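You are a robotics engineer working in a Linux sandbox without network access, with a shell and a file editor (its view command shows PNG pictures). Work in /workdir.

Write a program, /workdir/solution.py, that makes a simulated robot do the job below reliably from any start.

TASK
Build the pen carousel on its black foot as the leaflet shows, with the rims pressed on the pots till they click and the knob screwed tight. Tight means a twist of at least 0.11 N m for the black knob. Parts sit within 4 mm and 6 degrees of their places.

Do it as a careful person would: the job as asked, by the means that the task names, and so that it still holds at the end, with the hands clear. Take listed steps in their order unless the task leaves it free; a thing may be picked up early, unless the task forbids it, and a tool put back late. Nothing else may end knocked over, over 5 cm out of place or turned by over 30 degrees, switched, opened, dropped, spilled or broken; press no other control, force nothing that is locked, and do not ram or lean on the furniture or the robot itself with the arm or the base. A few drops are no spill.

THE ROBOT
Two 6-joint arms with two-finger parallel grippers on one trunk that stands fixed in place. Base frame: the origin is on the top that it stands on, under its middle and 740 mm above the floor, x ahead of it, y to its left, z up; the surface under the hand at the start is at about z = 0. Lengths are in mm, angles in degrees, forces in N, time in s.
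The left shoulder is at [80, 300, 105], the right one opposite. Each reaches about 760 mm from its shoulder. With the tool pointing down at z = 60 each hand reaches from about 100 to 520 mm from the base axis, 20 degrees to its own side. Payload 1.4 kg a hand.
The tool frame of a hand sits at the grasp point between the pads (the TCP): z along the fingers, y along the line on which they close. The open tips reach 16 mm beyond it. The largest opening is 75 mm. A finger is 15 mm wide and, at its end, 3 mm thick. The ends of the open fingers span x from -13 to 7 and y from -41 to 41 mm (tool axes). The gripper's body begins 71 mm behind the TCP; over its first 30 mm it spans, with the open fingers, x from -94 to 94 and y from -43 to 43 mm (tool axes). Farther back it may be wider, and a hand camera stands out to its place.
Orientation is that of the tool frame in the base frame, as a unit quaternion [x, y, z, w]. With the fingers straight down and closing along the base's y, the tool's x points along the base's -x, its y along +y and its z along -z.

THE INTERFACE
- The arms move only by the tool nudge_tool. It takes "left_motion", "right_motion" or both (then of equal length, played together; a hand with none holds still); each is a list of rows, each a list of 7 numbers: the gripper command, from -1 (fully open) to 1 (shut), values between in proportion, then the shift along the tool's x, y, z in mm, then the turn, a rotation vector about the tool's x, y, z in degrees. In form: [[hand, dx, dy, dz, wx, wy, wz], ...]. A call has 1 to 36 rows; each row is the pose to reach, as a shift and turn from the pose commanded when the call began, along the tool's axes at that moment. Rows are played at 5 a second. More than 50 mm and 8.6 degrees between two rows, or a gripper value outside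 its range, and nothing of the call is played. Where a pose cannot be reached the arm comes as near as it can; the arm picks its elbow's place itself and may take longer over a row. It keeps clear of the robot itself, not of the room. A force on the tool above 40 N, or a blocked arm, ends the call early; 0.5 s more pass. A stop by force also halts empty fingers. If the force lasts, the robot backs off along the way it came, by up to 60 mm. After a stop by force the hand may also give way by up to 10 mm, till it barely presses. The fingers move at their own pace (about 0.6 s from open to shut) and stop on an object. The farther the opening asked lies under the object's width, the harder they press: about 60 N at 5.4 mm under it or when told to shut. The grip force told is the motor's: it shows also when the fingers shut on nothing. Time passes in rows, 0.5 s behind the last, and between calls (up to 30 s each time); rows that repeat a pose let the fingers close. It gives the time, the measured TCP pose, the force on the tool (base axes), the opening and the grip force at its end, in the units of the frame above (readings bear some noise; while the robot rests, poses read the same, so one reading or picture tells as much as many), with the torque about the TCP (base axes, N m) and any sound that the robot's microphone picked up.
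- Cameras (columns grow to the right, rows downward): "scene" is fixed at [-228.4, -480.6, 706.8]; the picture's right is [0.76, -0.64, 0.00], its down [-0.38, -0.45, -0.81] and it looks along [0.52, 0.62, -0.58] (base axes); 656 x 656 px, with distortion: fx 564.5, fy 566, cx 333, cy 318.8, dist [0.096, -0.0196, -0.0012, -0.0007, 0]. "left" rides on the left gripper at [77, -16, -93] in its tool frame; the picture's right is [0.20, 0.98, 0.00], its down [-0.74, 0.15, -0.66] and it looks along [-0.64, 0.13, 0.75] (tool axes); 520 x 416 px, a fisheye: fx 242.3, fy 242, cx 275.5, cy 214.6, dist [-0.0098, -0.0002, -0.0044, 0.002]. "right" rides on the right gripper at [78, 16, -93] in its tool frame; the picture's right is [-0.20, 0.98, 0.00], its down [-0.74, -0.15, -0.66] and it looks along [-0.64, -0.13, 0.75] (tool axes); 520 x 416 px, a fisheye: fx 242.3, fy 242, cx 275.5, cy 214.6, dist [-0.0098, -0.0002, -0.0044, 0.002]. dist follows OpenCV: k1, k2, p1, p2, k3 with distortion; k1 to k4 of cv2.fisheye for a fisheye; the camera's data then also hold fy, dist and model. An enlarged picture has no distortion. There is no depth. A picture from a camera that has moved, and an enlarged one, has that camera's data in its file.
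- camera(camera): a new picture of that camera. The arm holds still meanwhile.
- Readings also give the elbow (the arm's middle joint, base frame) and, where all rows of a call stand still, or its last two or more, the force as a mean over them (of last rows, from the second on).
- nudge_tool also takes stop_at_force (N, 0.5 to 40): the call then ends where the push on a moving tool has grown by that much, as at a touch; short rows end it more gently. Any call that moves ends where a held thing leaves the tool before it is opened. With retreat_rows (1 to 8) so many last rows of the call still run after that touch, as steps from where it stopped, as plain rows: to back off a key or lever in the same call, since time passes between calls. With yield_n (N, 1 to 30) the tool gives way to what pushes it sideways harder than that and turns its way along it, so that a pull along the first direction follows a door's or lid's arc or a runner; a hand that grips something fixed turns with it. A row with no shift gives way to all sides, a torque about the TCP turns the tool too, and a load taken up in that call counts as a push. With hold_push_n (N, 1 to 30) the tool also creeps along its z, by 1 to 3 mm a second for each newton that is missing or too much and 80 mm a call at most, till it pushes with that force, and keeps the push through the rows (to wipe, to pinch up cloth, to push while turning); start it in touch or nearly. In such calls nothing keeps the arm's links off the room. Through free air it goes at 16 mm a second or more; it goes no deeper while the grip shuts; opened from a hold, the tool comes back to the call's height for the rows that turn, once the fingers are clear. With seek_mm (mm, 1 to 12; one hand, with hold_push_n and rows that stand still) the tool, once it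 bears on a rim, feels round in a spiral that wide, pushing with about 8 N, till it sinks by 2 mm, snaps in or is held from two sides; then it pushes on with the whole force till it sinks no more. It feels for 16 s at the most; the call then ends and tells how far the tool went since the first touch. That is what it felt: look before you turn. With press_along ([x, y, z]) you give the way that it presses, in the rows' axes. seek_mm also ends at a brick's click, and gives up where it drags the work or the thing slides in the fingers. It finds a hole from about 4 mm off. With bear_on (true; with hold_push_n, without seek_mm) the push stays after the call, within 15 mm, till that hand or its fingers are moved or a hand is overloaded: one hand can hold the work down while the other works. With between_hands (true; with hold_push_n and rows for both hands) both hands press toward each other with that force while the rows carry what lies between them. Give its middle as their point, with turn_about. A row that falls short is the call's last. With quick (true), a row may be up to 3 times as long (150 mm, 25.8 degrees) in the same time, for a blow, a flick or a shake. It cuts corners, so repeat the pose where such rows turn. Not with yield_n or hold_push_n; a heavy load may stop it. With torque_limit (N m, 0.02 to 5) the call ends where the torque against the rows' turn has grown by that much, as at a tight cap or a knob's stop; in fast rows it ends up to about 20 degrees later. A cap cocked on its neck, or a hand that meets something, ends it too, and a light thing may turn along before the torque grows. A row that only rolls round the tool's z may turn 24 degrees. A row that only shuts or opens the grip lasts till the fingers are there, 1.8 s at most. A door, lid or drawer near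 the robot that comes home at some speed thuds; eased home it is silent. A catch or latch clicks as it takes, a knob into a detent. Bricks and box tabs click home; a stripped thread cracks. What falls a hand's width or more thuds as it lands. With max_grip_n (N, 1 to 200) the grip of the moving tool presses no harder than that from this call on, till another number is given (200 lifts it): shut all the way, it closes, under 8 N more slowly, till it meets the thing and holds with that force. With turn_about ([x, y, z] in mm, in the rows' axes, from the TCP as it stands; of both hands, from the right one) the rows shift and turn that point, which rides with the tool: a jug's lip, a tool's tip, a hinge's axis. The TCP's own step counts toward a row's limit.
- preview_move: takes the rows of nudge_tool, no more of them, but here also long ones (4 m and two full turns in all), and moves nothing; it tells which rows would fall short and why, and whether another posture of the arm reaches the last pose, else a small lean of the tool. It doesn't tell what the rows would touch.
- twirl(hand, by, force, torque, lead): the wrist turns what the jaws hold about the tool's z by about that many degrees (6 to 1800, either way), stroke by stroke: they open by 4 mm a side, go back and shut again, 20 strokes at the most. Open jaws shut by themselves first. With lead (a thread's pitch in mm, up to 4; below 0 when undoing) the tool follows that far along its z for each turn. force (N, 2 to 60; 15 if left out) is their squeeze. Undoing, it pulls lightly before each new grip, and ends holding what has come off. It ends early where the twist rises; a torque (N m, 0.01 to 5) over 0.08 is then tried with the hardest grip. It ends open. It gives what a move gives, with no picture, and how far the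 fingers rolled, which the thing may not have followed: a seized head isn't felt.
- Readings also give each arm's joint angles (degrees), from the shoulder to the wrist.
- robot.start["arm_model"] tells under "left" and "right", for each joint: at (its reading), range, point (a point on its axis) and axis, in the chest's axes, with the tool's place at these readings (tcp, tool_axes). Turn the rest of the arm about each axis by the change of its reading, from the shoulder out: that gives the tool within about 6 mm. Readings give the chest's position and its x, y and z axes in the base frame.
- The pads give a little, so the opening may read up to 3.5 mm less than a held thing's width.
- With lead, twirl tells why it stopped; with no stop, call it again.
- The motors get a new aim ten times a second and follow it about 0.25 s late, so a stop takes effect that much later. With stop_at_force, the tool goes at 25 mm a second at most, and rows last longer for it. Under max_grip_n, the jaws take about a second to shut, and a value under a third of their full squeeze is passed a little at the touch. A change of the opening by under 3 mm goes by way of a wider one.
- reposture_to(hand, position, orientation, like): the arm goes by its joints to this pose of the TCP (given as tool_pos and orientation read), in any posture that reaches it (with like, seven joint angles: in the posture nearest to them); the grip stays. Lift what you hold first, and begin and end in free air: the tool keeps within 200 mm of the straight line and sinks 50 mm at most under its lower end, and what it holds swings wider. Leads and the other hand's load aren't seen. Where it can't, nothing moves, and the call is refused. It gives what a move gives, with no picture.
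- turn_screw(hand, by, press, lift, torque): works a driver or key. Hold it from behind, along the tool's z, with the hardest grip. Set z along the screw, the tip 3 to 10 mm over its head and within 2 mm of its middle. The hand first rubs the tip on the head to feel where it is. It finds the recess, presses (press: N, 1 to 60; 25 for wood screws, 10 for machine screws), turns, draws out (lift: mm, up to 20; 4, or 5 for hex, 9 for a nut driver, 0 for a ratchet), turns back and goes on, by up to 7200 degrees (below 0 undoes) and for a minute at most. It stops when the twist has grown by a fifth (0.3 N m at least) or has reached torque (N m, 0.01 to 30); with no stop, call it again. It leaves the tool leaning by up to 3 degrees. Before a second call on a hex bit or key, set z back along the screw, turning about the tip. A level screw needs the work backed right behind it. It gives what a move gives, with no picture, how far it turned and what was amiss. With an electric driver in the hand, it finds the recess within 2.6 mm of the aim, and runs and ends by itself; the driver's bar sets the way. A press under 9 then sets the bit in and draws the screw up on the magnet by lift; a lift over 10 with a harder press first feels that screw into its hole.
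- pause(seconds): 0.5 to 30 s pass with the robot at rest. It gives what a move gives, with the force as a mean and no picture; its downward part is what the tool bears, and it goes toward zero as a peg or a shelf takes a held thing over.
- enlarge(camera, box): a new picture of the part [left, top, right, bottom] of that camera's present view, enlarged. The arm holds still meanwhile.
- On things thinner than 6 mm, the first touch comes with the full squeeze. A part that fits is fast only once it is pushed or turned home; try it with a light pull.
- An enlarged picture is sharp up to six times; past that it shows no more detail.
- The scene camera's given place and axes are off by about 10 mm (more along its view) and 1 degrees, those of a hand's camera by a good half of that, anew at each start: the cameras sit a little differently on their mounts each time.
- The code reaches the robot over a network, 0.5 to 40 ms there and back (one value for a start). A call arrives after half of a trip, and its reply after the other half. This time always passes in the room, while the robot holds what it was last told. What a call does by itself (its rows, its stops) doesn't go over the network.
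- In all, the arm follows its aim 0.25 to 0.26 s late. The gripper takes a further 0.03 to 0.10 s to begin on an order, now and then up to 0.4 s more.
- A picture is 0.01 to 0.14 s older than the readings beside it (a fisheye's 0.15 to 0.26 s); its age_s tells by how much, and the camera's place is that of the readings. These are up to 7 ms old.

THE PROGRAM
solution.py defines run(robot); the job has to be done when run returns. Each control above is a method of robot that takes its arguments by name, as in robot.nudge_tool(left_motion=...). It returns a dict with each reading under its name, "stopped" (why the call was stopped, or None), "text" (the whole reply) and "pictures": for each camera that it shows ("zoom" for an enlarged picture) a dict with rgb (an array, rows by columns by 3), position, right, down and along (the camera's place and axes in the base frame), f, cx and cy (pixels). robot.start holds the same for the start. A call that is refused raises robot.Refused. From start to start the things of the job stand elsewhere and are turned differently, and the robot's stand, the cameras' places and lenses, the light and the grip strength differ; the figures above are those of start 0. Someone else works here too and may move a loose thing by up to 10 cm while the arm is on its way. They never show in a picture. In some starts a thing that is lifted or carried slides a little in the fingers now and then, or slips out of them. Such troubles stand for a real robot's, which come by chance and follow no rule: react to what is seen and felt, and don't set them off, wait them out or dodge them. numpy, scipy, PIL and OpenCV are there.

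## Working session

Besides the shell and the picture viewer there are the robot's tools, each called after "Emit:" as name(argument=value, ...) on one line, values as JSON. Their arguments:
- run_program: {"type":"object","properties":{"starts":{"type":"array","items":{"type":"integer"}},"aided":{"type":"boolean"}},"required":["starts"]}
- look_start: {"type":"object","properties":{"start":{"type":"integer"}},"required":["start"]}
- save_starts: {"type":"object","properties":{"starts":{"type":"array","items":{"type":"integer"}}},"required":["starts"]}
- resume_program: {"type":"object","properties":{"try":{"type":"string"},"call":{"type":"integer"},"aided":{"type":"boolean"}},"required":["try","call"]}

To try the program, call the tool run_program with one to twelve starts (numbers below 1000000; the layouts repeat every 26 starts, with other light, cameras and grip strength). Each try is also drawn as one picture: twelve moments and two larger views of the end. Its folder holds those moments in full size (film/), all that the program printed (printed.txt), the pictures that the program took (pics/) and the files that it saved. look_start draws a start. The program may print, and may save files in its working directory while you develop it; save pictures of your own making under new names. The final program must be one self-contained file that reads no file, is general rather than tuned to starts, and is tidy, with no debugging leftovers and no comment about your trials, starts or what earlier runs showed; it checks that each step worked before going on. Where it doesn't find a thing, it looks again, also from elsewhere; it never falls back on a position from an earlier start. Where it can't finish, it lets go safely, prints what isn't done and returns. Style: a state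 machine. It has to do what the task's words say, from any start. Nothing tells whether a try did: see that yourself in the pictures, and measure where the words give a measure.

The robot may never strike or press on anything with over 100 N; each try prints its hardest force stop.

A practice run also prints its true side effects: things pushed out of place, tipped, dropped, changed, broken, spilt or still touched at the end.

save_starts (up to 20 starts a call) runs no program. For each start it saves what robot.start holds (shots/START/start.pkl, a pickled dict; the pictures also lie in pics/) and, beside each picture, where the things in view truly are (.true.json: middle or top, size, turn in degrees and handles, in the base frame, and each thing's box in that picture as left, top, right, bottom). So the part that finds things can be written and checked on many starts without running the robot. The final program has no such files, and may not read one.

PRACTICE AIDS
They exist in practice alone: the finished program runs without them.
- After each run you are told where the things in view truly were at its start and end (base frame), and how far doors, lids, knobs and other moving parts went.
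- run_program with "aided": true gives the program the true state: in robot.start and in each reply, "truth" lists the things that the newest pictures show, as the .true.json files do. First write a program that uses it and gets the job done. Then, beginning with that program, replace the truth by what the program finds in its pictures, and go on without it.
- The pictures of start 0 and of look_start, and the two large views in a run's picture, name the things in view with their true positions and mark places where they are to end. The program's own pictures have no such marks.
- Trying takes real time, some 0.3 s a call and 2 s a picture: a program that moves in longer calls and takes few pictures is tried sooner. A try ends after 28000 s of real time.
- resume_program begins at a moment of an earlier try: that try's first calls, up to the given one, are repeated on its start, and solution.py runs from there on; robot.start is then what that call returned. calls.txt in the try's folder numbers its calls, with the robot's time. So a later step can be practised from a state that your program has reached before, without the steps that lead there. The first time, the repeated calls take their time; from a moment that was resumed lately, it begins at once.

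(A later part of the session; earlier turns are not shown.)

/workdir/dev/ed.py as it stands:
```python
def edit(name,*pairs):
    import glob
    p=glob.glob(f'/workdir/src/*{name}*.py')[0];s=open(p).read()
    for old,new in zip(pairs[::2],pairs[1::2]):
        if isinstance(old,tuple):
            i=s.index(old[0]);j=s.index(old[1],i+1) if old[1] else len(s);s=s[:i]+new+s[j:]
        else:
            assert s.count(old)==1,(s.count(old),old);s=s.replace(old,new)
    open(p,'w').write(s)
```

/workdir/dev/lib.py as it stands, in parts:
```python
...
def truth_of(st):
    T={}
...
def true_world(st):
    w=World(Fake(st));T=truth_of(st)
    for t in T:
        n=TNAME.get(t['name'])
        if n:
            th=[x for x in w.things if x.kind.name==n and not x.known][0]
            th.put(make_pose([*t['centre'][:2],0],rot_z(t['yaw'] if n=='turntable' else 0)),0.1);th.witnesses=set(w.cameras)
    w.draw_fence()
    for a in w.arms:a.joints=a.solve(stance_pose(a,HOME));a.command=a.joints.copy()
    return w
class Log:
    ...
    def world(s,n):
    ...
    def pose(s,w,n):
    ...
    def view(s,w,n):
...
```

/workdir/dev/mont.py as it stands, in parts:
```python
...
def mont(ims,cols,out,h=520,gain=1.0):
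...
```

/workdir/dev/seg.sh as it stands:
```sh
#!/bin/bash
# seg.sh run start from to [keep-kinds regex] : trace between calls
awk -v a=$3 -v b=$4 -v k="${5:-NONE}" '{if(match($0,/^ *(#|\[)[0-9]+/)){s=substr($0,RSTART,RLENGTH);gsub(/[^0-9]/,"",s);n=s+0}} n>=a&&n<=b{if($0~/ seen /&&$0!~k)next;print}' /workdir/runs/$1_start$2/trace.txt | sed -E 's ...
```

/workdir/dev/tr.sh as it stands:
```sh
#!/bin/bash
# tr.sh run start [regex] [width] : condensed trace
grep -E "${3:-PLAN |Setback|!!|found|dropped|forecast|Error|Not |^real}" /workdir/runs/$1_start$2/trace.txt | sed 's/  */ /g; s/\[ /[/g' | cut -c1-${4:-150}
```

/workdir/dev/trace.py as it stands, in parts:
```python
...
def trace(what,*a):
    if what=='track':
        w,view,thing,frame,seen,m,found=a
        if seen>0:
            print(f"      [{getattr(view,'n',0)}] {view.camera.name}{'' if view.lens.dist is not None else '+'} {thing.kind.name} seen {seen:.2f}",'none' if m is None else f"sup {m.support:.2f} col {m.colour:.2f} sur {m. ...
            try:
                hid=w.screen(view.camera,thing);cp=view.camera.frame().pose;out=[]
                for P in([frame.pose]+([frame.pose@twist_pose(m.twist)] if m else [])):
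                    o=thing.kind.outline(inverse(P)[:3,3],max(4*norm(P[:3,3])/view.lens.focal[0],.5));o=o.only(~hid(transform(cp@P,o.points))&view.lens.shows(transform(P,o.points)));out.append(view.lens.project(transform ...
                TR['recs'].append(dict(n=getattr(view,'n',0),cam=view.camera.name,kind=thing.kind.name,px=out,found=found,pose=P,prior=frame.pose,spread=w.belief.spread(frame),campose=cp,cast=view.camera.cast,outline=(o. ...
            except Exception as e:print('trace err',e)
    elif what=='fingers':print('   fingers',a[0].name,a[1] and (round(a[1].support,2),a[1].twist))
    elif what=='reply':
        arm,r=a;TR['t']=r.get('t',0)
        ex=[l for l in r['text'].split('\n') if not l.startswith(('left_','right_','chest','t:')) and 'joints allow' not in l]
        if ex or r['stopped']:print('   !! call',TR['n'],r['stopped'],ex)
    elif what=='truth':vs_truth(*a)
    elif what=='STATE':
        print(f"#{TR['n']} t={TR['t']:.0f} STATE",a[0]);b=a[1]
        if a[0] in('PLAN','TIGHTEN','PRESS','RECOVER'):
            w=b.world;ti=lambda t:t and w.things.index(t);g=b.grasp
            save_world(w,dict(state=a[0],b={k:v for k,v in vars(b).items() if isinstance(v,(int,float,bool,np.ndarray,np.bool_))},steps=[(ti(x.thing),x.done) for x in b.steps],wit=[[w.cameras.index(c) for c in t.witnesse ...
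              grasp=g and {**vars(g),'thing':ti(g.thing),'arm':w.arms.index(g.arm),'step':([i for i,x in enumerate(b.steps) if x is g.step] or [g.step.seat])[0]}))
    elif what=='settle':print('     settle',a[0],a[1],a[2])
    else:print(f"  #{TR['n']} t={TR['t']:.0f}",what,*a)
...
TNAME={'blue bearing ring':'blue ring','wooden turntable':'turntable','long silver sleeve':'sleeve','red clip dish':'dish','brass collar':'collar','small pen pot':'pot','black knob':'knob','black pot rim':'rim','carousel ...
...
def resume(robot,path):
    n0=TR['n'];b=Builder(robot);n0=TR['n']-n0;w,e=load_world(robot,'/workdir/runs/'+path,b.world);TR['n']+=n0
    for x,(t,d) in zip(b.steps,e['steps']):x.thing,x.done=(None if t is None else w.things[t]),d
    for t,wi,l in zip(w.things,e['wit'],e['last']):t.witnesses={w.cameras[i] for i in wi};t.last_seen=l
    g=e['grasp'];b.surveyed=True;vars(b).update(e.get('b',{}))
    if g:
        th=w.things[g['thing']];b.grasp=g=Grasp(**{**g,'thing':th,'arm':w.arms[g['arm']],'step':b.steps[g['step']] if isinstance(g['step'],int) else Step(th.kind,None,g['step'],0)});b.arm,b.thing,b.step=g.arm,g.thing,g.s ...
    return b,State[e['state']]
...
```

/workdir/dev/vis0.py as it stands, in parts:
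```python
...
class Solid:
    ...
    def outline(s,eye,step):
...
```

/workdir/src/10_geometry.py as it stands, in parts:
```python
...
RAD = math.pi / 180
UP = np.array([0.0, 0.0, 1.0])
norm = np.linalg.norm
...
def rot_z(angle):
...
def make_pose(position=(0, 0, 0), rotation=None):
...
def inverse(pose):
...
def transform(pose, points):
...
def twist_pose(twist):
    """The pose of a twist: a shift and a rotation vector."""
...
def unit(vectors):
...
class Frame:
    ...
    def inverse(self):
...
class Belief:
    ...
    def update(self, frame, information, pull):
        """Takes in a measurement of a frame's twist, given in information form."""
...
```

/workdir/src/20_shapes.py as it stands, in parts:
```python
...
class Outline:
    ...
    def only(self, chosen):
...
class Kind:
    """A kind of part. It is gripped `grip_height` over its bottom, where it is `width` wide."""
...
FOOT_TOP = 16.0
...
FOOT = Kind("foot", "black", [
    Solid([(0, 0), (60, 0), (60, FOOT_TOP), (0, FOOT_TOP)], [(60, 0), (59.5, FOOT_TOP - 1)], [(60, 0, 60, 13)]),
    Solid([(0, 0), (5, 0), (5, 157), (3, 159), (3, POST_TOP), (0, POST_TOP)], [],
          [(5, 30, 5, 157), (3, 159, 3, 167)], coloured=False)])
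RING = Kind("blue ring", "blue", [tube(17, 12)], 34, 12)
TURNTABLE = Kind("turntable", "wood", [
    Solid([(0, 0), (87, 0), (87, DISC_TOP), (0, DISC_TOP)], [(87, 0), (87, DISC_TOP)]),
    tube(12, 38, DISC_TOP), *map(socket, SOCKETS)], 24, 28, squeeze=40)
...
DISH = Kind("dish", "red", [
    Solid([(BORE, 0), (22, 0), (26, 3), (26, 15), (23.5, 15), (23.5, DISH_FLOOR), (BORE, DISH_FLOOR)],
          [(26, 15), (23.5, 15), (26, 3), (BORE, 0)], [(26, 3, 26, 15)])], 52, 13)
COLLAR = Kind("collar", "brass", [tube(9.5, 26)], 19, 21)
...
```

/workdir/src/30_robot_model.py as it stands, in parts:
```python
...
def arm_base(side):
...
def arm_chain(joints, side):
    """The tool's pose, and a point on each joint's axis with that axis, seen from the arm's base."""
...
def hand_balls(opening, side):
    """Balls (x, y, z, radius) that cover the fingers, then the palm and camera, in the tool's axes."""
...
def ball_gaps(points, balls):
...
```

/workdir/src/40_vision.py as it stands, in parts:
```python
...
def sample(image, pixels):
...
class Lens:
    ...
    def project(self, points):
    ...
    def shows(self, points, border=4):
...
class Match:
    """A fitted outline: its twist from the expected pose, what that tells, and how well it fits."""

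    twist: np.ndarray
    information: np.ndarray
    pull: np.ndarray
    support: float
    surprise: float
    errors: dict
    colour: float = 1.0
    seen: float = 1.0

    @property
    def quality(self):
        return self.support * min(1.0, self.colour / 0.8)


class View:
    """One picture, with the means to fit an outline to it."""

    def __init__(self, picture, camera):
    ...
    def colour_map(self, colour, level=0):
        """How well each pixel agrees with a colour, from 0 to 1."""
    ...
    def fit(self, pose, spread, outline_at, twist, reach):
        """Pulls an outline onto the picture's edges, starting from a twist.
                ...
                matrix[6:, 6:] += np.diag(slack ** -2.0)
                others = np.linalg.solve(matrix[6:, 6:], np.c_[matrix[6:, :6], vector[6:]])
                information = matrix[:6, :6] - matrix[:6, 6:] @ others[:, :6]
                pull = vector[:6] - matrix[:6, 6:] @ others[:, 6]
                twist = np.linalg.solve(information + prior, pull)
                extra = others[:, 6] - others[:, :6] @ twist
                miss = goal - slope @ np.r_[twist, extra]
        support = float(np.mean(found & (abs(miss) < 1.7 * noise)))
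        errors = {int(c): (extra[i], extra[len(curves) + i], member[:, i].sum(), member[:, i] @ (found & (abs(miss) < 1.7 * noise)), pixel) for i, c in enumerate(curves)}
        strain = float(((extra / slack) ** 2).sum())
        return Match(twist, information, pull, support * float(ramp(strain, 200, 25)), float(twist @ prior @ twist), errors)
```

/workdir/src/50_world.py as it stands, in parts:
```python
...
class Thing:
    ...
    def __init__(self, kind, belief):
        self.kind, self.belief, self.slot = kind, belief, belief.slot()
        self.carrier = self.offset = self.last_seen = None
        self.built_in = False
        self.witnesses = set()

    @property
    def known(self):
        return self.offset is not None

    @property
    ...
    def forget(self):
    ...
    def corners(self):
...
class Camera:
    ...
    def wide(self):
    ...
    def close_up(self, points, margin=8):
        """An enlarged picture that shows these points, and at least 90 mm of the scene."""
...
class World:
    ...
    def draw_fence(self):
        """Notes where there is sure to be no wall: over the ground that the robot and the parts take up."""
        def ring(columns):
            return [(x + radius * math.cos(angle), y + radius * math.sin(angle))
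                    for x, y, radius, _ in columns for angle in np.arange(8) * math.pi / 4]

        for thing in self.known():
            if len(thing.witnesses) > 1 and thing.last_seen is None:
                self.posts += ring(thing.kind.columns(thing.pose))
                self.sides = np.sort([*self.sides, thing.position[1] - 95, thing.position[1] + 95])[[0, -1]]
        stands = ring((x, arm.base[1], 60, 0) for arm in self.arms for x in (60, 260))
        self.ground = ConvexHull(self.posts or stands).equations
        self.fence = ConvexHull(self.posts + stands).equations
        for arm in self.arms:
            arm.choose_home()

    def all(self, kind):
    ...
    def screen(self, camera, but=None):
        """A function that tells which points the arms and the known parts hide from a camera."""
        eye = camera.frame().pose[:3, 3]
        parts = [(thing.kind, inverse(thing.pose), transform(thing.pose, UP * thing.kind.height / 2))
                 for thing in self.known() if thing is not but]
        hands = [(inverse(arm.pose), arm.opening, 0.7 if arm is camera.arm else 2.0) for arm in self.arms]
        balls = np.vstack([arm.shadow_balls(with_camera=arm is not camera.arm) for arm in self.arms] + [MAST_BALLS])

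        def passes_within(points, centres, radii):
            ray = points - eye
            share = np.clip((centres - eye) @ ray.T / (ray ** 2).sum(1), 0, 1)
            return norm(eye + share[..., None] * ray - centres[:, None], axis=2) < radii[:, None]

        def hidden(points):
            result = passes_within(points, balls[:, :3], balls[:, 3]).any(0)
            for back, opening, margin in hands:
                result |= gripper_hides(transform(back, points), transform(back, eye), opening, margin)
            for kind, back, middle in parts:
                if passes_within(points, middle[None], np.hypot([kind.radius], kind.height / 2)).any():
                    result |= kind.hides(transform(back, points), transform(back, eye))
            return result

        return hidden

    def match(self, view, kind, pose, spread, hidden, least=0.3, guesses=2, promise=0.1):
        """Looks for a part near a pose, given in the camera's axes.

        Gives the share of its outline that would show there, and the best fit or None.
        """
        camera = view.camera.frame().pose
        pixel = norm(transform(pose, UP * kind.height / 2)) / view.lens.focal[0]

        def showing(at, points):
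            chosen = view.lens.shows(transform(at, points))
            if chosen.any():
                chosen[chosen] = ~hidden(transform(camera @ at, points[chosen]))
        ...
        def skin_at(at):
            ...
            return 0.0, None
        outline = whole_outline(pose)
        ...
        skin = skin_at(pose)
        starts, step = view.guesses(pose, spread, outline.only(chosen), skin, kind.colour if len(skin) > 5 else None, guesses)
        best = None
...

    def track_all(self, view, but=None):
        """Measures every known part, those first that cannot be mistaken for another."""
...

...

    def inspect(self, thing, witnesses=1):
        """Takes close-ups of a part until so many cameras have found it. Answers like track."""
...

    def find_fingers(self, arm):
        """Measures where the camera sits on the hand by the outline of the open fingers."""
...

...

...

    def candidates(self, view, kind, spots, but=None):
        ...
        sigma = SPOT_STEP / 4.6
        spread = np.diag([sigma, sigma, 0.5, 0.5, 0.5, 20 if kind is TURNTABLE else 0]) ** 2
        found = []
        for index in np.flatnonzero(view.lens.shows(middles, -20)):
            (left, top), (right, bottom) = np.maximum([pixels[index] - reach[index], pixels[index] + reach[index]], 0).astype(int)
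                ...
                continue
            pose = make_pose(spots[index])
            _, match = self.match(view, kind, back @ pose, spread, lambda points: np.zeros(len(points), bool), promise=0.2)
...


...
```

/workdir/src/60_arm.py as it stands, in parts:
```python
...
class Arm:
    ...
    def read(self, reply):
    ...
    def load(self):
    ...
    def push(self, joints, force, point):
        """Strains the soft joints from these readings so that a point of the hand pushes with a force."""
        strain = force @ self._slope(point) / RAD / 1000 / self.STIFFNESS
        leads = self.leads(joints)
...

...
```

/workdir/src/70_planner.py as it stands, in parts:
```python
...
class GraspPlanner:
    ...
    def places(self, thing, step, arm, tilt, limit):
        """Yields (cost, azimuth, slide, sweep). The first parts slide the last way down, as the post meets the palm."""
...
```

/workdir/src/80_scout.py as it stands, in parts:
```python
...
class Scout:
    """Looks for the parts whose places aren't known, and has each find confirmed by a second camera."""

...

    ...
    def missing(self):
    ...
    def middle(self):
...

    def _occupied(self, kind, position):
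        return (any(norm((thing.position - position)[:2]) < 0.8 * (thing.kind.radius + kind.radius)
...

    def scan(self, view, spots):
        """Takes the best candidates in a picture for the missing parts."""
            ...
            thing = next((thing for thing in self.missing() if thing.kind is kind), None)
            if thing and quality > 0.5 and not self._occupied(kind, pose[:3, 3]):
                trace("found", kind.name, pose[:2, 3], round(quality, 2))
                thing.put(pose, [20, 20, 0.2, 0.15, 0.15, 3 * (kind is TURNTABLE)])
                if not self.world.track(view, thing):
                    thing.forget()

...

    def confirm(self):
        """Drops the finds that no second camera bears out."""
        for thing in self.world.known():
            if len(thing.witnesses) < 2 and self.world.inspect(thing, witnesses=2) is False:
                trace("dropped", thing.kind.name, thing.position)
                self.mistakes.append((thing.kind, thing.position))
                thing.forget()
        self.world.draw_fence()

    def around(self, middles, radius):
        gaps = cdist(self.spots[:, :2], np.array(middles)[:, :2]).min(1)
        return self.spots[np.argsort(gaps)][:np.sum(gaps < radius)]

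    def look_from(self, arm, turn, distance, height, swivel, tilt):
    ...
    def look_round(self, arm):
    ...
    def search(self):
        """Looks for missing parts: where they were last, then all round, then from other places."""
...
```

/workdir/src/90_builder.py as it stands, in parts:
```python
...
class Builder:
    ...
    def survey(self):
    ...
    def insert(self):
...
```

View /workdir/runs/018_start10/film.png

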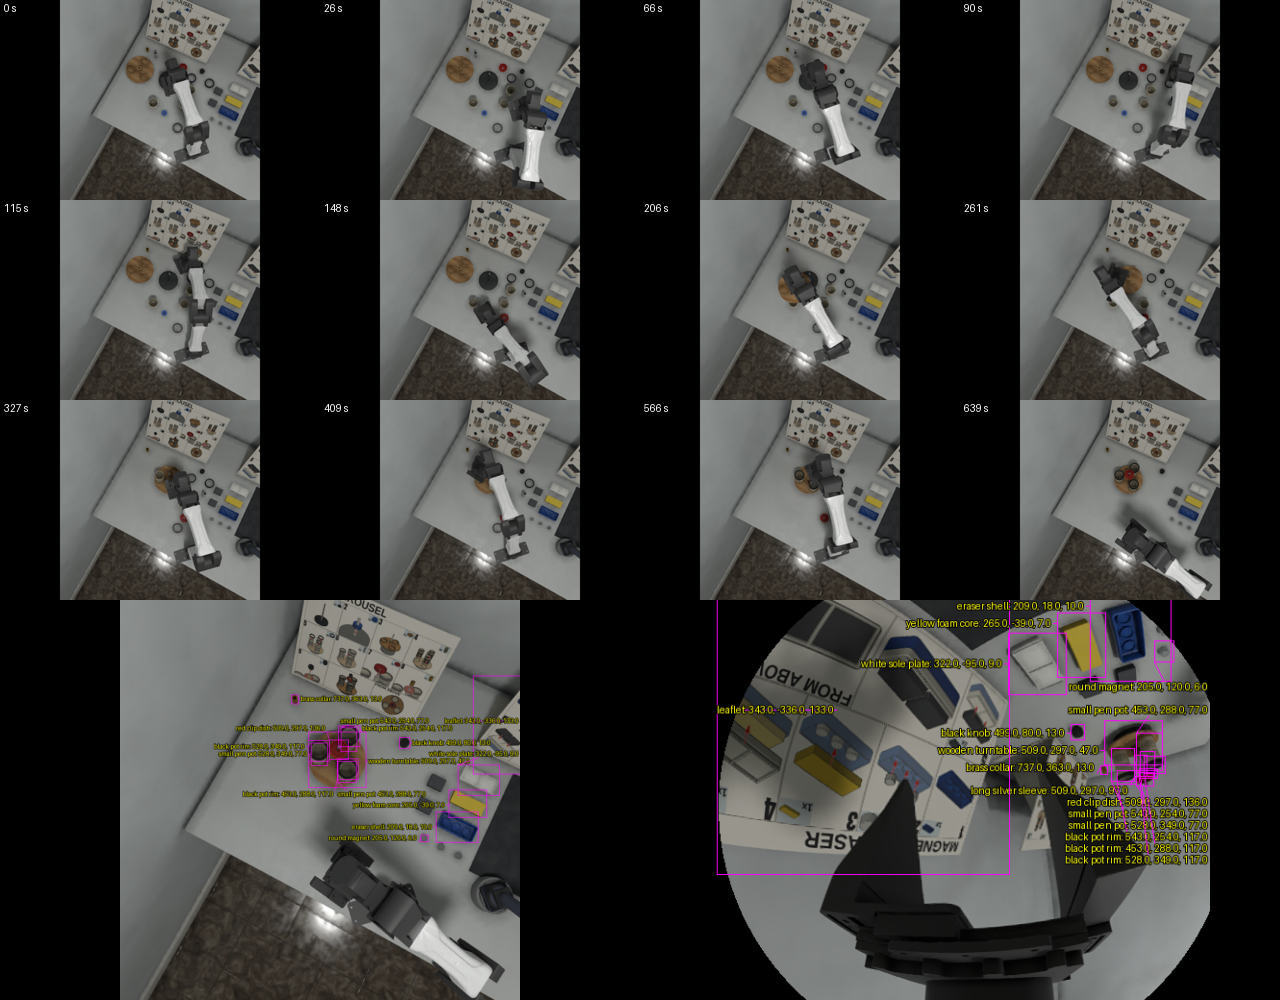

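```bash
cd /workdir && dev/tr.sh 018 4 | tail -n +70; python3 - <<'E'
exec(open('/workdir/dev/lib.py').read())
for st in range(13):
    T=truth_of(st);o=[]
    for t in T:
        n=TNAME.get(t['name'])
        c=np.array(t['centre'][:2],float);d=min(norm(c-[60,300]),norm(c-[60,-300]))
        if n and (d>560 or d<170):o.append(f"{n} {c.astype(int).tolist()} d={d:.0f}")
    print(st,o,[ (t['name'],[int(x) for x in t['centre']]) for t in T if t['name'] not in TNAME])
E
```

```text
 #795 t=710 forecast dish 1.3 False
 #795 t=710 PLAN turntable [630.55 486.19] -> [505.59 311.02 28.22] left 35 195 195 40 0.0 1.6
 #828 t=758 forecast pot 1.8 False
 #828 t=758 forecast pot 1.8 False
 #828 t=758 forecast dish 1.3 False
 #828 t=758 PLAN pot [496.78 124.72] -> [489.01 363.27 35.92] left 35 180 150 0 1.8 2.4
 #865 t=808 forecast pot 1.8 False
 #865 t=808 forecast dish 1.1 False
 #865 t=808 PLAN pot [497.05 125. ] -> [465.75 273.6 35.23] left 30 180 195 0 1.8 2.1
Setback: the pot is no longer where it was
 #877 t=821 found pot [440.02 201.98] 0.73
 #879 t=821 forecast dish 1.2 False
 #879 t=821 PLAN pot [440.09 203.13] -> [465.91 272.97 34.95] left 30 165 195 0 0.0 0.3
Setback: the pot is no longer where it was
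 #890 t=830 found pot [391.56 271.65] 0.56
 #892 t=830 forecast dish 1.2 False
 #892 t=830 PLAN pot [391.5 271.61] -> [465.85 272.83 34.96] left 30 180 195 0 0.0 0.3
 #920 t=864 forecast dish 1.4 False
 #920 t=864 PLAN pot [441.37 203.41] -> [558.7 296.04 34.54] left 25 225 165 0 0.5 1.9
Setback: the pot hasn't gone in
Setback: the pot hasn't gone in
Setback: the pot hasn't gone in
 #980 t=946 forecast dish 1.5 False
 #980 t=946 PLAN pot [444.81 201.62] -> [559.06 295.75 34.4 ] left 25 225 165 0 0.6 2.0
Setback: the pot hasn't gone in
 #1029 t=1008 forecast dish 1.5 False
 #1029 t=1008 PLAN rim [429.84 436. ] -> [491.72 364.4 111.83] left 25 225 135 0 1.6 2.7
 !! call 1055 None ['heard: snap']
 #1061 t=1054 forecast dish 1.4 False
 #1061 t=1054 PLAN rim [229.22 346.7 ] -> [467.37 272.93 112.4 ] left 15 225 210 0 0.1 0.6
 !! call 1087 None ['heard: snap']
 #1091 t=1092 forecast dish 1.5 False
 #1091 t=1092 PLAN rim [458.64 -8.69] -> [560.26 295.99 111.9 ] left 25 150 180 0 0.0 0.7
 !! call 1122 None ['heard: snap']
 #1126 t=1140 forecast dish 1.5 False
 #1126 t=1140 PLAN sleeve [357.85 210.1 ] -> [506.76 311.17 66.64] left 30 165 195 0 0.0 3.6
 #1161 t=1192 forecast dish 1.4 False
 #1161 t=1192 PLAN dish [567.45 186.27] -> [506.53 311.43 128.65] left 35 225 180 0 1.4 3.1
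 #1192 t=1235 PLAN collar [378.02 362.28] -> [506.96 311.31 132.63] left 30 195 180 0 0.0 0.8
 #1223 t=1275 PLAN knob [394.64 130.25] -> [506.61 311.36 160.14] left 35 150 180 0 0.0 1.2
 !! call 1380 stopped in row 6 (left hand): the torque grew by the amount asked; the commanded pose is now the measured one ['stopped in row 6 (left h
real 2633 cpu 409 calls 1416 t 1685.2
0 ['knob [184, 291] d=124'] [('yellow foam core', [365, -190, 7]), ('white sole plate', [445, -190, 9]), ('eraser shell', [285, -190, 10])]
1 [] [('yellow foam core', [365, -290, 7]), ('white sole plate', [445, -290, 9]), ('grey felt pad', [380, -182, 7]), ('eraser shell', [285, -290, 10])]
2 ['blue ring [132, 227] d=103'] [('yellow foam core', [365, -290, 7]), ('white sole plate', [445, -290, 9]), ('grey felt pad', [380, -182, 7]), ('eraser shell', [285, -290, 10])]
3 ['collar [228, 323] d=170', 'pot [158, 423] d=157', 'knob [139, 189] d=136'] [('yellow foam core', [365, -190, 7]), ('white sole plate', [445, -190, 9]), ('eraser shell', [285, -190, 10])]
4 ['turntable [637, 470] d=602'] [('leaflet', [343, -336, 133]), ('grey felt pad', [296, 83, 7]), ('round magnet', [205, 120, 6])]
5 [] [('yellow foam core', [365, -290, 7]), ('white sole plate', [445, -290, 9]), ('grey felt pad', [380, -182, 7]), ('eraser shell', [285, -290, 10])]
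6 ['blue ring [135, 179] d=142', 'sleeve [164, 284] d=105'] [('yellow foam core', [365, -290, 7]), ('white sole plate', [445, -290, 9]), ('grey felt pad', [380, -182, 7]), ('eraser shell', [285, -290, 10])]
7 [] [('yellow foam core', [365, -290, 7]), ('white sole plate', [445, -290, 9]), ('grey felt pad', [380, -182, 7]), ('eraser shell', [285, -290, 10])]
8 ['blue ring [112, 221] d=95', 'sleeve [122, 145] d=167', 'collar [214, 245] d=164'] [('yellow foam core', [365, -290, 7]), ('white sole plate', [445, -290, 9]), ('grey felt pad', [380, -182, 7]), ('eraser shell', [285, -290, 10])]
9 ['turntable [221, 299] d=161'] [('yellow foam core', [365, -290, 7]), ('white sole plate', [445, -290, 9]), ('eraser shell', [285, -290, 10]), ('grey felt pad', [380, -182, 7])]
10 ['turntable [631, 446] d=589', 'sleeve [683, 326] d=624', 'collar [737, 363] d=680', 'rim [216, 334] d=160'] [('leaflet', [343, -336, 133]), ('white sole plate', [322, -95, 9]), ('grey felt pad', [296, 83, 7])]
11 ['blue ring [177, 418] d=166', 'collar [158, 287] d=99'] [('yellow foam core', [365, -190, 7]), ('white sole plate', [445, -190, 9]), ('eraser shell', [285, -190, 10])]
12 ['turntable [663, 427] d=616', 'dish [614, 207] d=562'] [('leaflet', [343, -336, 133]), ('grey felt pad', [296, 83, 7]), ('round magnet', [205, 120, 6])]
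```

```bash
cd /workdir && cat > /tmp/e1.py <<'E'
import sys;sys.path.insert(0,'/workdir/dev')
from ed import edit
edit('shapes',
'''    Solid([(0, 0), (60, 0), (60, FOOT_TOP), (0, FOOT_TOP)], [(60, 0), (59.5, FOOT_TOP - 1)], [(60, 0, 60, 13)]),''',
'''    Solid([(0, 0), (60, 0), (60, 14), (58, 15.4), (0, 15.4)], [(60, 0), (59.2, 15.5)], [(60, 0, 60, 13)]),''',
'''RING = Kind(''','''POST_BLUR = Kind("post and its surroundings", "silver", [Solid([(0, 70), (7, 70), (7, 170), (0, 170)], [])])
RING = Kind(''')
edit('vision',
'''        return self.support * min(1.0, self.colour / 0.8)
''','''        return self.support * min(1.0, self.colour / 0.8)

    @property
    def merit(self):
        return self.quality - 0.012 * self.surprise
''',
'''    errors: dict
''','',
'''    seen: float = 1.0
''','',
('''        errors = {int(c)''','''        strain ='''),'',
''', float(twist @ prior @ twist), errors)''',''', float(twist @ prior @ twist))''')
edit('world',
'''        self.built_in = False
        self.witnesses = set()

    @property
    def known(self):
        return self.offset is not None
''','''        self.built_in = self.seen_closely = False
        self.seen_from = []

    @property
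    def known(self):
        return self.offset is not None

    @property
    def confirmed(self):
        """Whether it has been seen in a close-up and from two sides, which a picture of it would not pass."""
        return self.seen_closely and min(side @ self.seen_from[0] for side in self.seen_from) < math.cos(15 * RAD)
''',
'''        self.built_in = False
        self.witnesses = set()

    def loosen''','''        self.built_in = self.seen_closely = False
        self.seen_from = []

    def loosen''',
'len(thing.witnesses) > 1 and','thing.confirmed and',
'''        parts = [(thing.kind, inverse(thing.pose), transform(thing.pose, UP * thing.kind.height / 2))
                 for thing in self.known() if thing is not but]
''','''        parts = [(kind, inverse(thing.pose), transform(thing.pose, UP * kind.height / 2))
                 for thing in self.known() if thing is not but
                 for kind in [thing.kind] + [POST_BLUR] * (thing is self.foot)]
''',
('''        starts, step = view.guesses(pose, spread, outline.only(chosen)''','''    def track_all'''),
'''        colour = kind.colour if len(skin) > 5 and not tinged else None
        found, step = view.guesses(pose, spread, outline.only(chosen), skin, colour, guesses) if guesses else ([], 3)
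        starts = [(twist, 1.6 * step) for twist, score in found if score > max(promise, 0.7 * found[0][1])]
        if not promise and not (step < 2 and any(not twist.any() for twist, _ in starts)):
            starts.append((np.zeros(6), min(1.6 * step, 3 + 0.7 / pixel)))
        matches = list(filter(None, (view.fit(pose, spread, outline_at, *start) for start in starts)))
        for match in matches:
            at = pose @ twist_pose(match.twist)
            pixels = view.lens.project(transform(at, skin_at(at)))
            if len(pixels) > 5:
                match.colour = float(sample(view.colour_map(kind.colour), pixels[None]).mean()) + 0.6 * tinged
        return seen, max(matches, key=lambda match: match.merit, default=None)

    def track(self, view, thing, guesses=2):
        """Measures a known part in a picture: True if it is there, False if not, None if it doesn't show."""
        camera = view.camera.frame()
        frame = camera.inverse() @ thing.frame()
        spread = 1.5 * self.belief.spread(frame) + np.diag([0.3, 0.3, 0.3, 0.2, 0.2, 0.0]) ** 2
        tinged = thing.kind is COLLAR and any(dish.built_in and norm(dish.position - thing.position) < 40
                                              for dish in self.all(DISH))
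        seen, match = self.match(view, thing.kind, frame.pose, spread, self.screen(view.camera, thing),
                                 guesses=guesses, tinged=tinged)
        found = match is not None and match.quality > self.GOOD_FIT and match.surprise < 25
        trace("track", self, view, thing, frame, seen, match, found)
        if found:
            self.belief.update(frame, match.information, match.pull)
            thing.seen_from.append(unit(camera.pose[:3, 3] - thing.position))
            thing.seen_closely |= view.lens.focal[0] > 1.5 * norm(frame.pose[:3, 3])
            return True
        return False if seen > 0.55 else None

''',
'''least=0.3, guesses=2, promise=0.1):
        """Looks for a part near a pose, given in the camera's axes.

''','''least=0.3, guesses=2, promise=0.0, tinged=False):
        """Looks for a part near a pose, given in the camera's axes; a `tinged` one mirrors another's colour.

''',
('''    def inspect(''','''    def find_fingers'''),
'''    def close_looks(self, thing):
        """Tracks a part in a close-up of each camera that can see it, the best placed first."""
        for exposure, _, camera in sorted(((self.exposure(c, thing), c.name, c) for c in self.cameras), reverse=True):
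            if exposure > 0.3:
                yield self.track(camera.close_up(thing.corners(), 15), thing)

    def inspect(self, thing):
        """Takes close-ups of a part until one shows it. Answers like track."""
        answer = None
        for result in self.close_looks(thing):
            if result:
                return True
            answer = answer if result is None else False
        return answer

''',
'''20 if kind is TURNTABLE else 0]) ** 2
        found = []
        for index in np.flatnonzero(view.lens.shows(middles, -20)):''','''11 if kind is TURNTABLE else 0]) ** 2
        found = []
        yaws = (0, 60) if kind is TURNTABLE else (0,)
        for index, yaw in itertools.product(np.flatnonzero(view.lens.shows(middles, -20)), yaws):''',
'pose = make_pose(spots[index])','pose = make_pose(spots[index], rot_z(yaw))')
edit('scout',
'''if not self.world.track(view, thing):''','''if not self.world.track(view, thing, guesses=0):''',
'''by a second camera."""''','''from a second side."""''',
('''    def confirm(''','''    def around'''),
'''    def confirm(self):
        """Drops the finds that close-ups don't bear out."""
        for thing in self.world.known():
            looks, results = self.world.close_looks(thing), []
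            while not thing.confirmed and len(results) < len(self.world.cameras):
                results.append(next(looks, None))
            if (False in results and not thing.confirmed) or self._occupied(thing.kind, thing.position, but=thing):
                trace("dropped", thing.kind.name, thing.position)
                self.mistakes.append((thing.kind, thing.position))
                thing.forget()
        self.world.draw_fence()

''',
('''    def _occupied(''','''    def scan('''),
'''    def _occupied(self, kind, position, but=None):
        return any(norm((thing.position - position)[:2]) < 0.8 * (thing.kind.radius + kind.radius)
                   for thing in self.world.known() if thing is not but and not thing.carrier and not (but and but.carrier))

    def _mistaken(self, kind, position):
        return sum(kind is other and norm(position - place) < 20 for other, place in self.mistakes) > 1

''',
'''not self._occupied(kind, pose[:3, 3]):''','''not self._occupied(kind, pose[:3, 3]) and not self._mistaken(kind, pose[:3, 3]):''')
E
python3 /tmp/e1.py && sed -i 's/wit=\[\[w.cameras.index(c) for c in t.witnesses\] for t in w.things\]/wit=[(t.seen_closely,t.seen_from) for t in w.things]/; s/t.witnesses={w.cameras\[i\] for i in wi};/t.seen_closely,t.seen_from=wi if isinstance(wi,tuple) else (t.known,[UP,-UP]);/' dev/trace.py && sed -i 's/th.witnesses=set(w.cameras)/th.seen_closely,th.seen_from=True,[UP,-UP]/' dev/lib.py && cat dev/vis0.py; dev/seg.sh 018 4 0 33 foot 130 | head -40
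```

```text
import sys,json,copy,pickle;sys.path.insert(0,'/workdir/dev')
from kin import *
exec(open('/workdir/dev/cam.py').read())
from mont import mont
np.set_printoptions(precision=2,suppress=True,linewidth=200)
class Solid:
    def __init__(s,prof,circles,sides,at=(0,0)):
        s.prof=np.array(prof,float);s.circles=circles;s.sides=sides;s.at=np.array([*at,0.]);s.r,s.h=s.prof.max(0)
        g=np.zeros((int(s.h*4)+12,int(s.r*8)+24),np.uint8);o=g.shape[1]//2
        for sg in(1,-1):cv2.fillPoly(g,[np.round((s.prof*[4*sg,4]+[o,4])*16).astype(np.int32)],1,shift=4)
        s.grid=cv2.erode(g,np.ones((3,3),np.uint8))[:,o:]>0
    def blocks(s,P,eye):
        P=P-s.at;d=eye-s.at-P;L=np.linalg.norm(d,axis=1);d/=L[:,None]
        a=(d[:,:2]**2).sum(1)+1e-9;b=(P[:,:2]*d[:,:2]).sum(1);disc=b*b-a*((P[:,:2]**2).sum(1)-s.r**2);rt=np.sqrt(np.maximum(disc,0))
        tz=(np.array([[0],[s.h]])-P[:,2])/(d[:,2]+1e-12)
        t0=np.maximum(np.maximum((-b-rt)/a,tz.min(0)),1.);t1=np.minimum(np.minimum((-b+rt)/a,tz.max(0)),L)
        m=t1>t0;out=np.zeros(len(P),bool)
        if m.any():
            t=t0[m,None]+(t1-t0)[m,None]*np.linspace(0,1,64);Q=P[m,None]+t[...,None]*d[m,None]
            out[m]=s.grid[np.round(Q[...,2]*4+4).astype(int),np.round(np.hypot(Q[...,0],Q[...,1])*4).astype(int)].any(1)
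        return out
    def outline(s,eye,step):
        P=[];T=[];I=[]
        for i,(r,z) in enumerate(s.circles):
            a=np.linspace(0,2*np.pi,int(np.clip(2*np.pi*r/step,10,120)),endpoint=False);c,n=np.cos(a),np.sin(a)
            P.append(np.c_[r*c,r*n,z+0*a]);T.append(np.c_[-n,c,0*a]);I.append(i+0*a)
        e=eye-s.at;D=np.hypot(e[0],e[1]);az=np.arctan2(e[1],e[0])
        for i,(r0,z0,r1,z1) in enumerate(s.sides):
            k=(r1-r0)/(z1-z0);c=(r0+k*(e[2]-z0))/D
            if abs(c)>=1:continue
            n=int(np.clip((z1-z0)*D/np.linalg.norm(e-[0,0,z1])/step,1,40));z=z0+(z1-z0)*(np.arange(n)+.5)/n;r=r0+k*(z-z0)
            for sg in(1,-1):
                a=az+sg*np.arccos(c);P.append(np.c_[r*np.cos(a),r*np.sin(a),z]);T.append(np.tile([k*np.cos(a),k*np.sin(a),1],(n,1))*sg);I.append(len(s.circles)+i+0*z)
        return np.vstack(P)+s.at,np.vstack(T),np.concatenate(I).astype(int)
def tube(r,h,ri=5.35,z0=0):
    return Solid([(ri,0),(r,0),(r,h),(ri+1.2,h),(ri,h-1.2)],[(r-.1,h-.2),(r-.1,z0+.2),(ri,h-1.2)],[(r,z0,r,h)])
SH={'ring':[tube(17,12)],'sleeve':[tube(10.5,62)],'collar':[tube(9.5,26)],
'dish':[Solid([(5.35,0),(22,0),(26,3),(26,15),(23.5,15),(23.5,3),(5.35,3)],[(26,15),(23.5,15),(26,3),(5.35,0)],[(26,3,26,15)])],
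'knob':[Solid([(0,0),(10,0),(10,5),(14,6),(15,20),(13,26),(0,26)],[(13,26),(14,6)],[(14,6,15,20)])],
'rim':[Solid([(26,0),(29.2,0),(28,12),(22.8,12),(22.8,8),(26,8)],[(28,12),(22.8,12),(29.2,0),(26,0)],[(29.2,0,28,12)])],
'pot':[Solid([(0,0),(23.5,0),(26,85),(24.4,85),(22,2),(0,2)],[(26,85),(24.4,85),(23.5,0)],[(23.5,0,26,85)])],
'foot':[Solid([(0,0),(60,0),(60,14),(0,14)],[(60,0),(59.5,14)],[(60,0,60,13)]),Solid([(0,0),(5,0),(5,157),(3,159),(3,168),(0,168)],[],[(5,30,5,157),(3,159,3,167)])],
'turntable':[Solid([(0,0),(87,0),(87,5),(0,5)],[(87,0),(87,5)],[]),tube(12,38,z0=5)]+[Solid([(25.5,0),(29,0),(29,17),(25.5,17)],[(29,17),(25.5,17),(29,5)],[(29,5,29,17)],at=(55*np.cos(a),55*np.sin(a))) for a in np.radians([90,210,330])]}
NAME={'blue bearing ring':'ring','wooden turntable':'turntable','long silver sleeve':'sleeve','red clip dish':'dish','brass collar':'collar','small pen pot':'pot','black knob':'knob','black pot rim':'rim','carousel foot':'foot'}
def things(tr):
    T=[(NAME[t['name']],np.array([*t['centre'][:2],0.]),rz(t['yaw'])) for t in tr if t['name'] in NAME]
    if not any(t[0]=='foot' for t in T):T.append(('foot',np.array([300,120,0.]),np.eye(3)))
    return T
def contour(T,cam,px=4):
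    P=[];D=[];I=[]
    for j,(k,p,R) in enumerate(T):
        for n,so in enumerate(SH[k]):
            a,b,i=so.outline((cam.p-p)@R,px*np.linalg.norm(cam.p-p)/cam.f[0]);P.append(a@R.T+p);D.append(b@R.T);I.append(np.c_[j+0*i,n+0*i,i])
    P,D,I=np.vstack(P),np.vstack(D),np.vstack(I);u=cam.proj(P);h,w=cam.rgb.shape[:2];X=(P-cam.p)@cam.R
    m=(u>3).all(1)&(u<[w-4,h-4]).all(1)&(X[:,2]>.47*np.linalg.norm(X,axis=1));P,D,I=P[m],D[m],I[m]
    for k,p,R in T:
        for so in SH[k]:
            m=~so.blocks((P-p)@R,(cam.p-p)@R);P,D,I=P[m],D[m],I[m]
    return P,D,I
def normals(cam,P,D):
    u=cam.proj(P);t=cam.proj(P+.05*D)-u;t/=np.linalg.norm(t,axis=1)[:,None]+1e-12
    return u,np.c_[-t[:,1],t[:,0]]
def samp(im,u):
    u=u.astype(np.float32);return cv2.remap(im,u[...,0],u[...,1],cv2.INTER_LINEAR,borderMode=cv2.BORDER_REPLICATE)
def edges(im,u,n,w):
    o=np.arange(-w-1.5,w+1.6,.5);t=np.c_[n[:,1],-n[:,0]]
    v=sum(samp(im,(u+k*t)[:,None]+o[None,:,None]*n[:,None]) for k in(-1,0,1))/3
    g=np.linalg.norm(v[:,2:]-v[:,:-2],axis=2);o=o[2:-2];c=g[:,1:-1]
    sc=np.where((c>=g[:,2:])&(c>g[:,:-2])&(c>4),np.sqrt(c),0)*np.exp(-.5*(o/w)**2*2)
    j=sc.argmax(1);i=np.arange(len(u));a,b,c=g[i,j],g[i,j+1],g[i,j+2]
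    return o[j]+.25*(a-c)/np.minimum(a-2*b+c,-1e-6),sc[i,j]>0
def resp(im,blur):
    gx=cv2.Sobel(im,-1,1,0)/8;gy=cv2.Sobel(im,-1,0,1)/8
    a,b,c=(gx*gx).sum(2),(gy*gy).sum(2),(gx*gy).sum(2);m=a+b+64
    return cv2.GaussianBlur(np.dstack([(a-b)/m,2*c/m]),(0,0),blur)
def moved(cam,x):
    d=copy.copy(cam);d.p=cam.p+x[:3];d.R=Ro.from_rotvec(x[3:],degrees=True).as_matrix()@cam.R;return d
def locate(cam,T,span=8):
    im=cv2.GaussianBlur(cam.rgb.astype(np.float32),(0,0),.7);E=resp(im,1.5)
    P,D,I=contour(T,cam,8);u,n=normals(cam,P,D);o=np.c_[n[:,0]**2-n[:,1]**2,2*n[:,0]*n[:,1]]
    def sc(x):return (samp(E,moved(cam,x).proj(P)[None])[0]*o).sum(1).mean()
    g=np.arange(-span,span+.1,1.);C=sorted(((sc(np.array([0,0,0,a,b,c])),a,b,c) for a in g for b in g for c in g[2:-2]),reverse=True)
    from scipy.optimize import minimize
    best=min((minimize(lambda x:-sc(x*[4,4,4,1,1,1]),[0,0,0,*c[1:]],method='BFGS',options=dict(eps=.1,maxiter=25)) for c in C[:12]),key=lambda r:r.fun)
    cam=moved(cam,best.x*[4,4,4,1,1,1])
    for w in(4,3,2,2,1.5):
        P,D,I=contour(T,cam,3);u,n=normals(cam,P,D);d,okk=edges(im,u,n,w)
        J=np.stack([((moved(cam,e*.01).proj(P)-u)*n).sum(1)/.01 for e in np.eye(6)],1);x=np.zeros(6)
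        for it in range(8):
            r=d-J@x;W=okk/(1+(r/(w/4))**2)**2;H=J.T@(J*W[:,None]);x=np.linalg.solve(H+1e-4*np.eye(6),J.T@(W*d))
        cam=moved(cam,x)
    return cam,(okk&(abs(r)<.7)).mean(),H
def draw(cam,T,k=2):
    im=cv2.resize(cam.rgb[:,:,::-1],None,fx=k,fy=k,interpolation=cv2.INTER_CUBIC)
    for u in cam.proj(contour(T,cam,3)[0]):cv2.circle(im,tuple(np.round((u+.5)*k-.5).astype(int)),0,(0,255,0),-1)
    return im
#0 STATE START
 fingers left (0.96, array([-4.26, 5.74, -5.79, -0.44, -0.04, 0.08]))
 fingers right (0.95, array([-5.26, -2.97, 9.47, 0.27, -0.5 , 0.02]))
#6 STATE SURVEY
 #7 found pot [488.05 124.61] 0.91
 #7 found blue ring [330.14 384.84] 0.85
 #7 found pot [429.29 204.72] 0.83
 #7 found pot [442.62 203.81] 0.79
 #7 found knob [385.03 129.89] 0.77
 #7 found rim [448.9 -6.23] 0.7
 #7 found dish [555.19 184.18] 0.7
 #7 found turntable [618.84 479.74] 0.7
 #7 found rim [422.8 430.96] 0.6
 #17 travel left [-0.89 175. 245. 0. 35. -0. ] [1]
 #19 found foot [500.26 312.91] 0.72
 [19] left foot seen 1.00 sup 0.69 col 0.96 sur 0.1 tw [-0.2 -0. -0. -0. -0.1 -0. ] 
 #19 found sleeve [594.69 357.18] 0.68
 #19 found rim [222.69 350.08] 0.65
 #19 found collar [372.61 365.46] 0.62
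 #19 travel left [-17.42 200. 215. 20. 22. -0. ] [14]
 [21] left foot seen 1.00 sup 0.53 col 0.77 sur 1.2 tw [0.7 -0.1 1. -0.2 0. 0. ] 
 #21 travel left [0. 175. 245. 0. 35. -0.] [12]
 [23] left foot seen 1.00 sup 0.74 col 0.93 sur 0.5 tw [0.7 0.4 -0.1 0.1 -0.1 0. ] 
 #23 travel right [46.23 295. 245. 0. 35. -0. ] [23]
 [25] right foot seen 0.99 none MISS
 #25 travel right [66.05 240. 215. -20. 22. -0. ] [14]
 [27] right foot seen 1.00 none MISS
 #27 travel right [0. 175. 245. 0. 35. -0.] [21, 19]
 [30] right foot seen 0.46 none MISS
 [31] left+ foot seen 1.00 sup 0.71 col 0.91 sur 4.7 tw [-0.2 1.2 0.3 0. -0.1 0. ] 
 [32] right+ foot seen 0.64 none MISS
 #32 dropped foot [509.62 310.21 0.01]
```

```bash
cd /workdir && cat > /tmp/e2.py <<'E'
import sys;sys.path.insert(0,'/workdir/dev')
from ed import edit
edit('world','thing.seen_closely |= view.lens.focal[0] > 1.5 * norm(frame.pose[:3, 3])','thing.seen_closely |= view.lens.dist is None',
'''        self.heard = ""
''','''        self.heard = ""
        self.failed_grasps = []
''')
edit('scout',
'''        self.mistakes = []

''','''        self.mistakes, self.sought = [], set()

''',
('''    def look_round(''','''    def survey('''),
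'''    def look_round(self, arm):
        for camera in (arm.camera, self.world.scene):
            if camera.arm or self.missing():
                view = camera.wide()
                self.world.track_all(view)
                self.scan(view, self.around([self.middle()], 450))

''',
('''    def search(''','''        world = self.world
        hints'''),
'''    def search(self, needed):
        """Looks for missing parts: where they were last, then all round, then from other places.

        Parts that were sought in vain before get only a glance, till one of their kind is needed.
        """
''',
'''        hints = [thing''','''        if not needed and self.sought.issuperset(self.missing()):
            self.scan(world.scene.wide(), self.around([self.middle()], 450))
            self.confirm()
            return
        hints = [thing''',
'''        self.mistakes.clear()
''','''        self.mistakes, self.sought = [], set(self.missing())
''')
edit('robot_model',
('''def own_gap(''','''def link_balls'''),
'''def own_gap(joints, side, opening):
    """The room between the hand and its own arm's base and upper arm."""
    tool, points, _ = arm_chain(joints, side)
    hand = hand_balls(opening, side)
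    arm = np.vstack([np.linspace((0, 0, -70, 46), (0, 0, 0, 46), 3), np.linspace((*points[1], 40), (*points[2], 40), 9)])
    return (ball_gaps(transform(tool, hand[:, :3]), arm) - hand[:, 3]).min()


def plate_gap(balls):
    """The room between balls and the plates that the two arms stand on."""
    outside = np.abs(np.abs(balls[:, :3]) - arm_base(1) * [1, 1, 0]) - [44, 113, 56]
    return (norm(np.maximum(outside, 0), axis=1) - balls[:, 3]).min()


''')
E
python3 /tmp/e2.py; cat dev/body2.py; cat dev/x5.py; grep -m2 '!! call' runs/018_start8/trace.txt | cut -c1-500
```

```text
exec(open('/workdir/dev/lib.py').read())
import re,collections
from scipy.optimize import least_squares
out,JJ=pickle.load(open('/workdir/runs/020_start8/probe.pkl','rb'));out+=[(*o,75) for o in pickle.load(open('/workdir/runs/019_start8/probe.pkl','rb'))[0]]
S=[];C=collections.Counter();OA=[]
for s,J,r,op in out:
    m=re.search(r'row (\d+): ([^;]*)',r);C[s,m and m[2][-8:]]+=1
    if not m or int(m[1])<6:continue
    k=int(m[1])-1;j=(J[k-1]+J[k])/2;T=shifted(arm_chain(j,s)[0],arm_base(s)-[60,300,0])
    if 'other arm' in m[2]:OA.append((s,j,op))
    if 'body' not in m[2]:continue
    h=transform(T,hand_balls(75,s)[:,:3]);_,pts,ax=arm_chain(j,s);l=link_balls(pts+arm_base(s),ax,s)
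    if norm(h[:,:2]+[60,300],axis=1).min()<70 or (norm(l[:,:2],axis=1)-l[:,3]).min()<25:continue
    S.append((T,s,op,pts+arm_base(s)-[60,300,0],j))
nf=2*len(FINGER_BALLS);zf=hand_balls(75,1)[:nf,2]
def gaps(p,full,which=False):
    R0,top,X,Y,Z,rc,rt,rb,Ru,x0=p;o=[]
    for T,s,op,pts,j in S:
        H=hand_balls(75 if full else op,s);h=transform(T,H[:,:3]);r=H[:,3].copy();r[-1]+=rc;r[:nf]+=np.interp(zf,(-54,16),(rb,rt))
        g1=np.hypot(norm(h[:,:2]-(pts[1][:2] if s>0 else [20,0])*np.array(x0),axis=1),np.maximum(h[:,2]-top,0))-R0
        g2=norm(np.maximum(np.c_[abs(h[:,:2]),h[:,2]]-[X,Y,Z],0),axis=1)
        g3=cdist(h,np.linspace(pts[1],pts[2],15)[2:]).min(1)-Ru if s>0 else g1+99
        g=[(x-r).min() for x in(g1,g2,g3)];o.append((np.argmin(g),min(g),op) if which else min(g))
    return np.array(o)
if __name__=='__main__':
  print(C,len(S))
  for full in(1,0):
    r=least_squares(gaps,[55,103,30,100,45,0,15,8,40,.1],loss='soft_l1',f_scale=3,args=(full,),max_nfev=40);W=gaps(r.x,full,True);print(r.x,round(r.cost))
    for k in range(3):
        for op in(75,36):
            g=W[(W[:,0]==k)&(W[:,2]==op),1];print('  ',k,op,len(g),len(g) and np.percentile(g,[0,5,25,50,75,95,100]).round())
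def run(robot):
    b=Builder(robot);b.start();w=b.world;rng=np.random.default_rng(2);out=[]
    for op in(75,36):
      for a in w.arms:a.set_opening(op);a.synchronise()
      n=len(out)
      while len(out)<n+300:
        a=w.arms[int(rng.random()<.5)]
        end=np.r_[70,rng.uniform(190,330),rng.uniform(10,75)];az=heading(end+[50,0,0]-a.base)+180+rng.uniform(-125,125);tilt=rng.uniform(-25,50)
        d=rot_z(rng.choice([0,0,-45,-80]))@rot_y(-rng.choice([0,0,0,60]))@[1,0,0]
        poses=[hand_pose(end+d*s,az,tilt) for s in np.linspace(120,0,31)];J=[]
        for p in poses:
            j=arm_joints(shifted(p,-a.base),a.side)
            if j is None or (j<JOINT_LOW+2).any() or (j>JOINT_HIGH-2).any():
                if J:break
                continue
            J.append(j)
        if len(J)<16:continue
        J=list(np.linspace(a.command,J[0],3)[1:-1])+J
        try:r=robot.preview_move(**{a.name+'_motion':a._rows(J)})['text']
        except robot.Refused as e:r='REF '+str(e)
        out.append((a.side,np.array(J),r,op))
    pickle.dump((out,[a.joints for a in w.arms]),open('probe.pkl','wb'))
   !! call 176 None ["right hand out of reach, approached as far as the arm can: row 2 (row 2: the arm would meet the robot's body; short by 18.0 mm and 1.0 degrees)"]
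   !! call 324 None ["right hand out of reach, approached as far as the arm can: row 2 (row 2: the arm would meet the robot's body; short by 18.0 mm and 1.0 degrees)"]
```

```bash
cd /workdir && python3 - <<'E'
import cv2,sys
sys.path.insert(0,'dev')
from mont import mont
import json
ims=[]
for st,name in((8,'blue bearing ring'),(2,'blue bearing ring'),(11,'brass collar'),(6,'long silver sleeve')):
    im=cv2.imread(f'shots/{st}/pics/000_scene.png');t=[t for t in json.load(open(f'shots/{st}/pics/000_scene.true.json'))['things'] if t['name']==name][0]
    x,y=(t['box'][0]+t['box'][2])//2,(t['box'][1]+t['box'][3])//2
    ims.append(cv2.resize(im[max(0,y-70):y+70,max(0,x-70):x+70],None,fx=3,fy=3,interpolation=cv2.INTER_CUBIC))
mont(ims,4,'/tmp/m.png',330)
E
```

```text
(no output)
```

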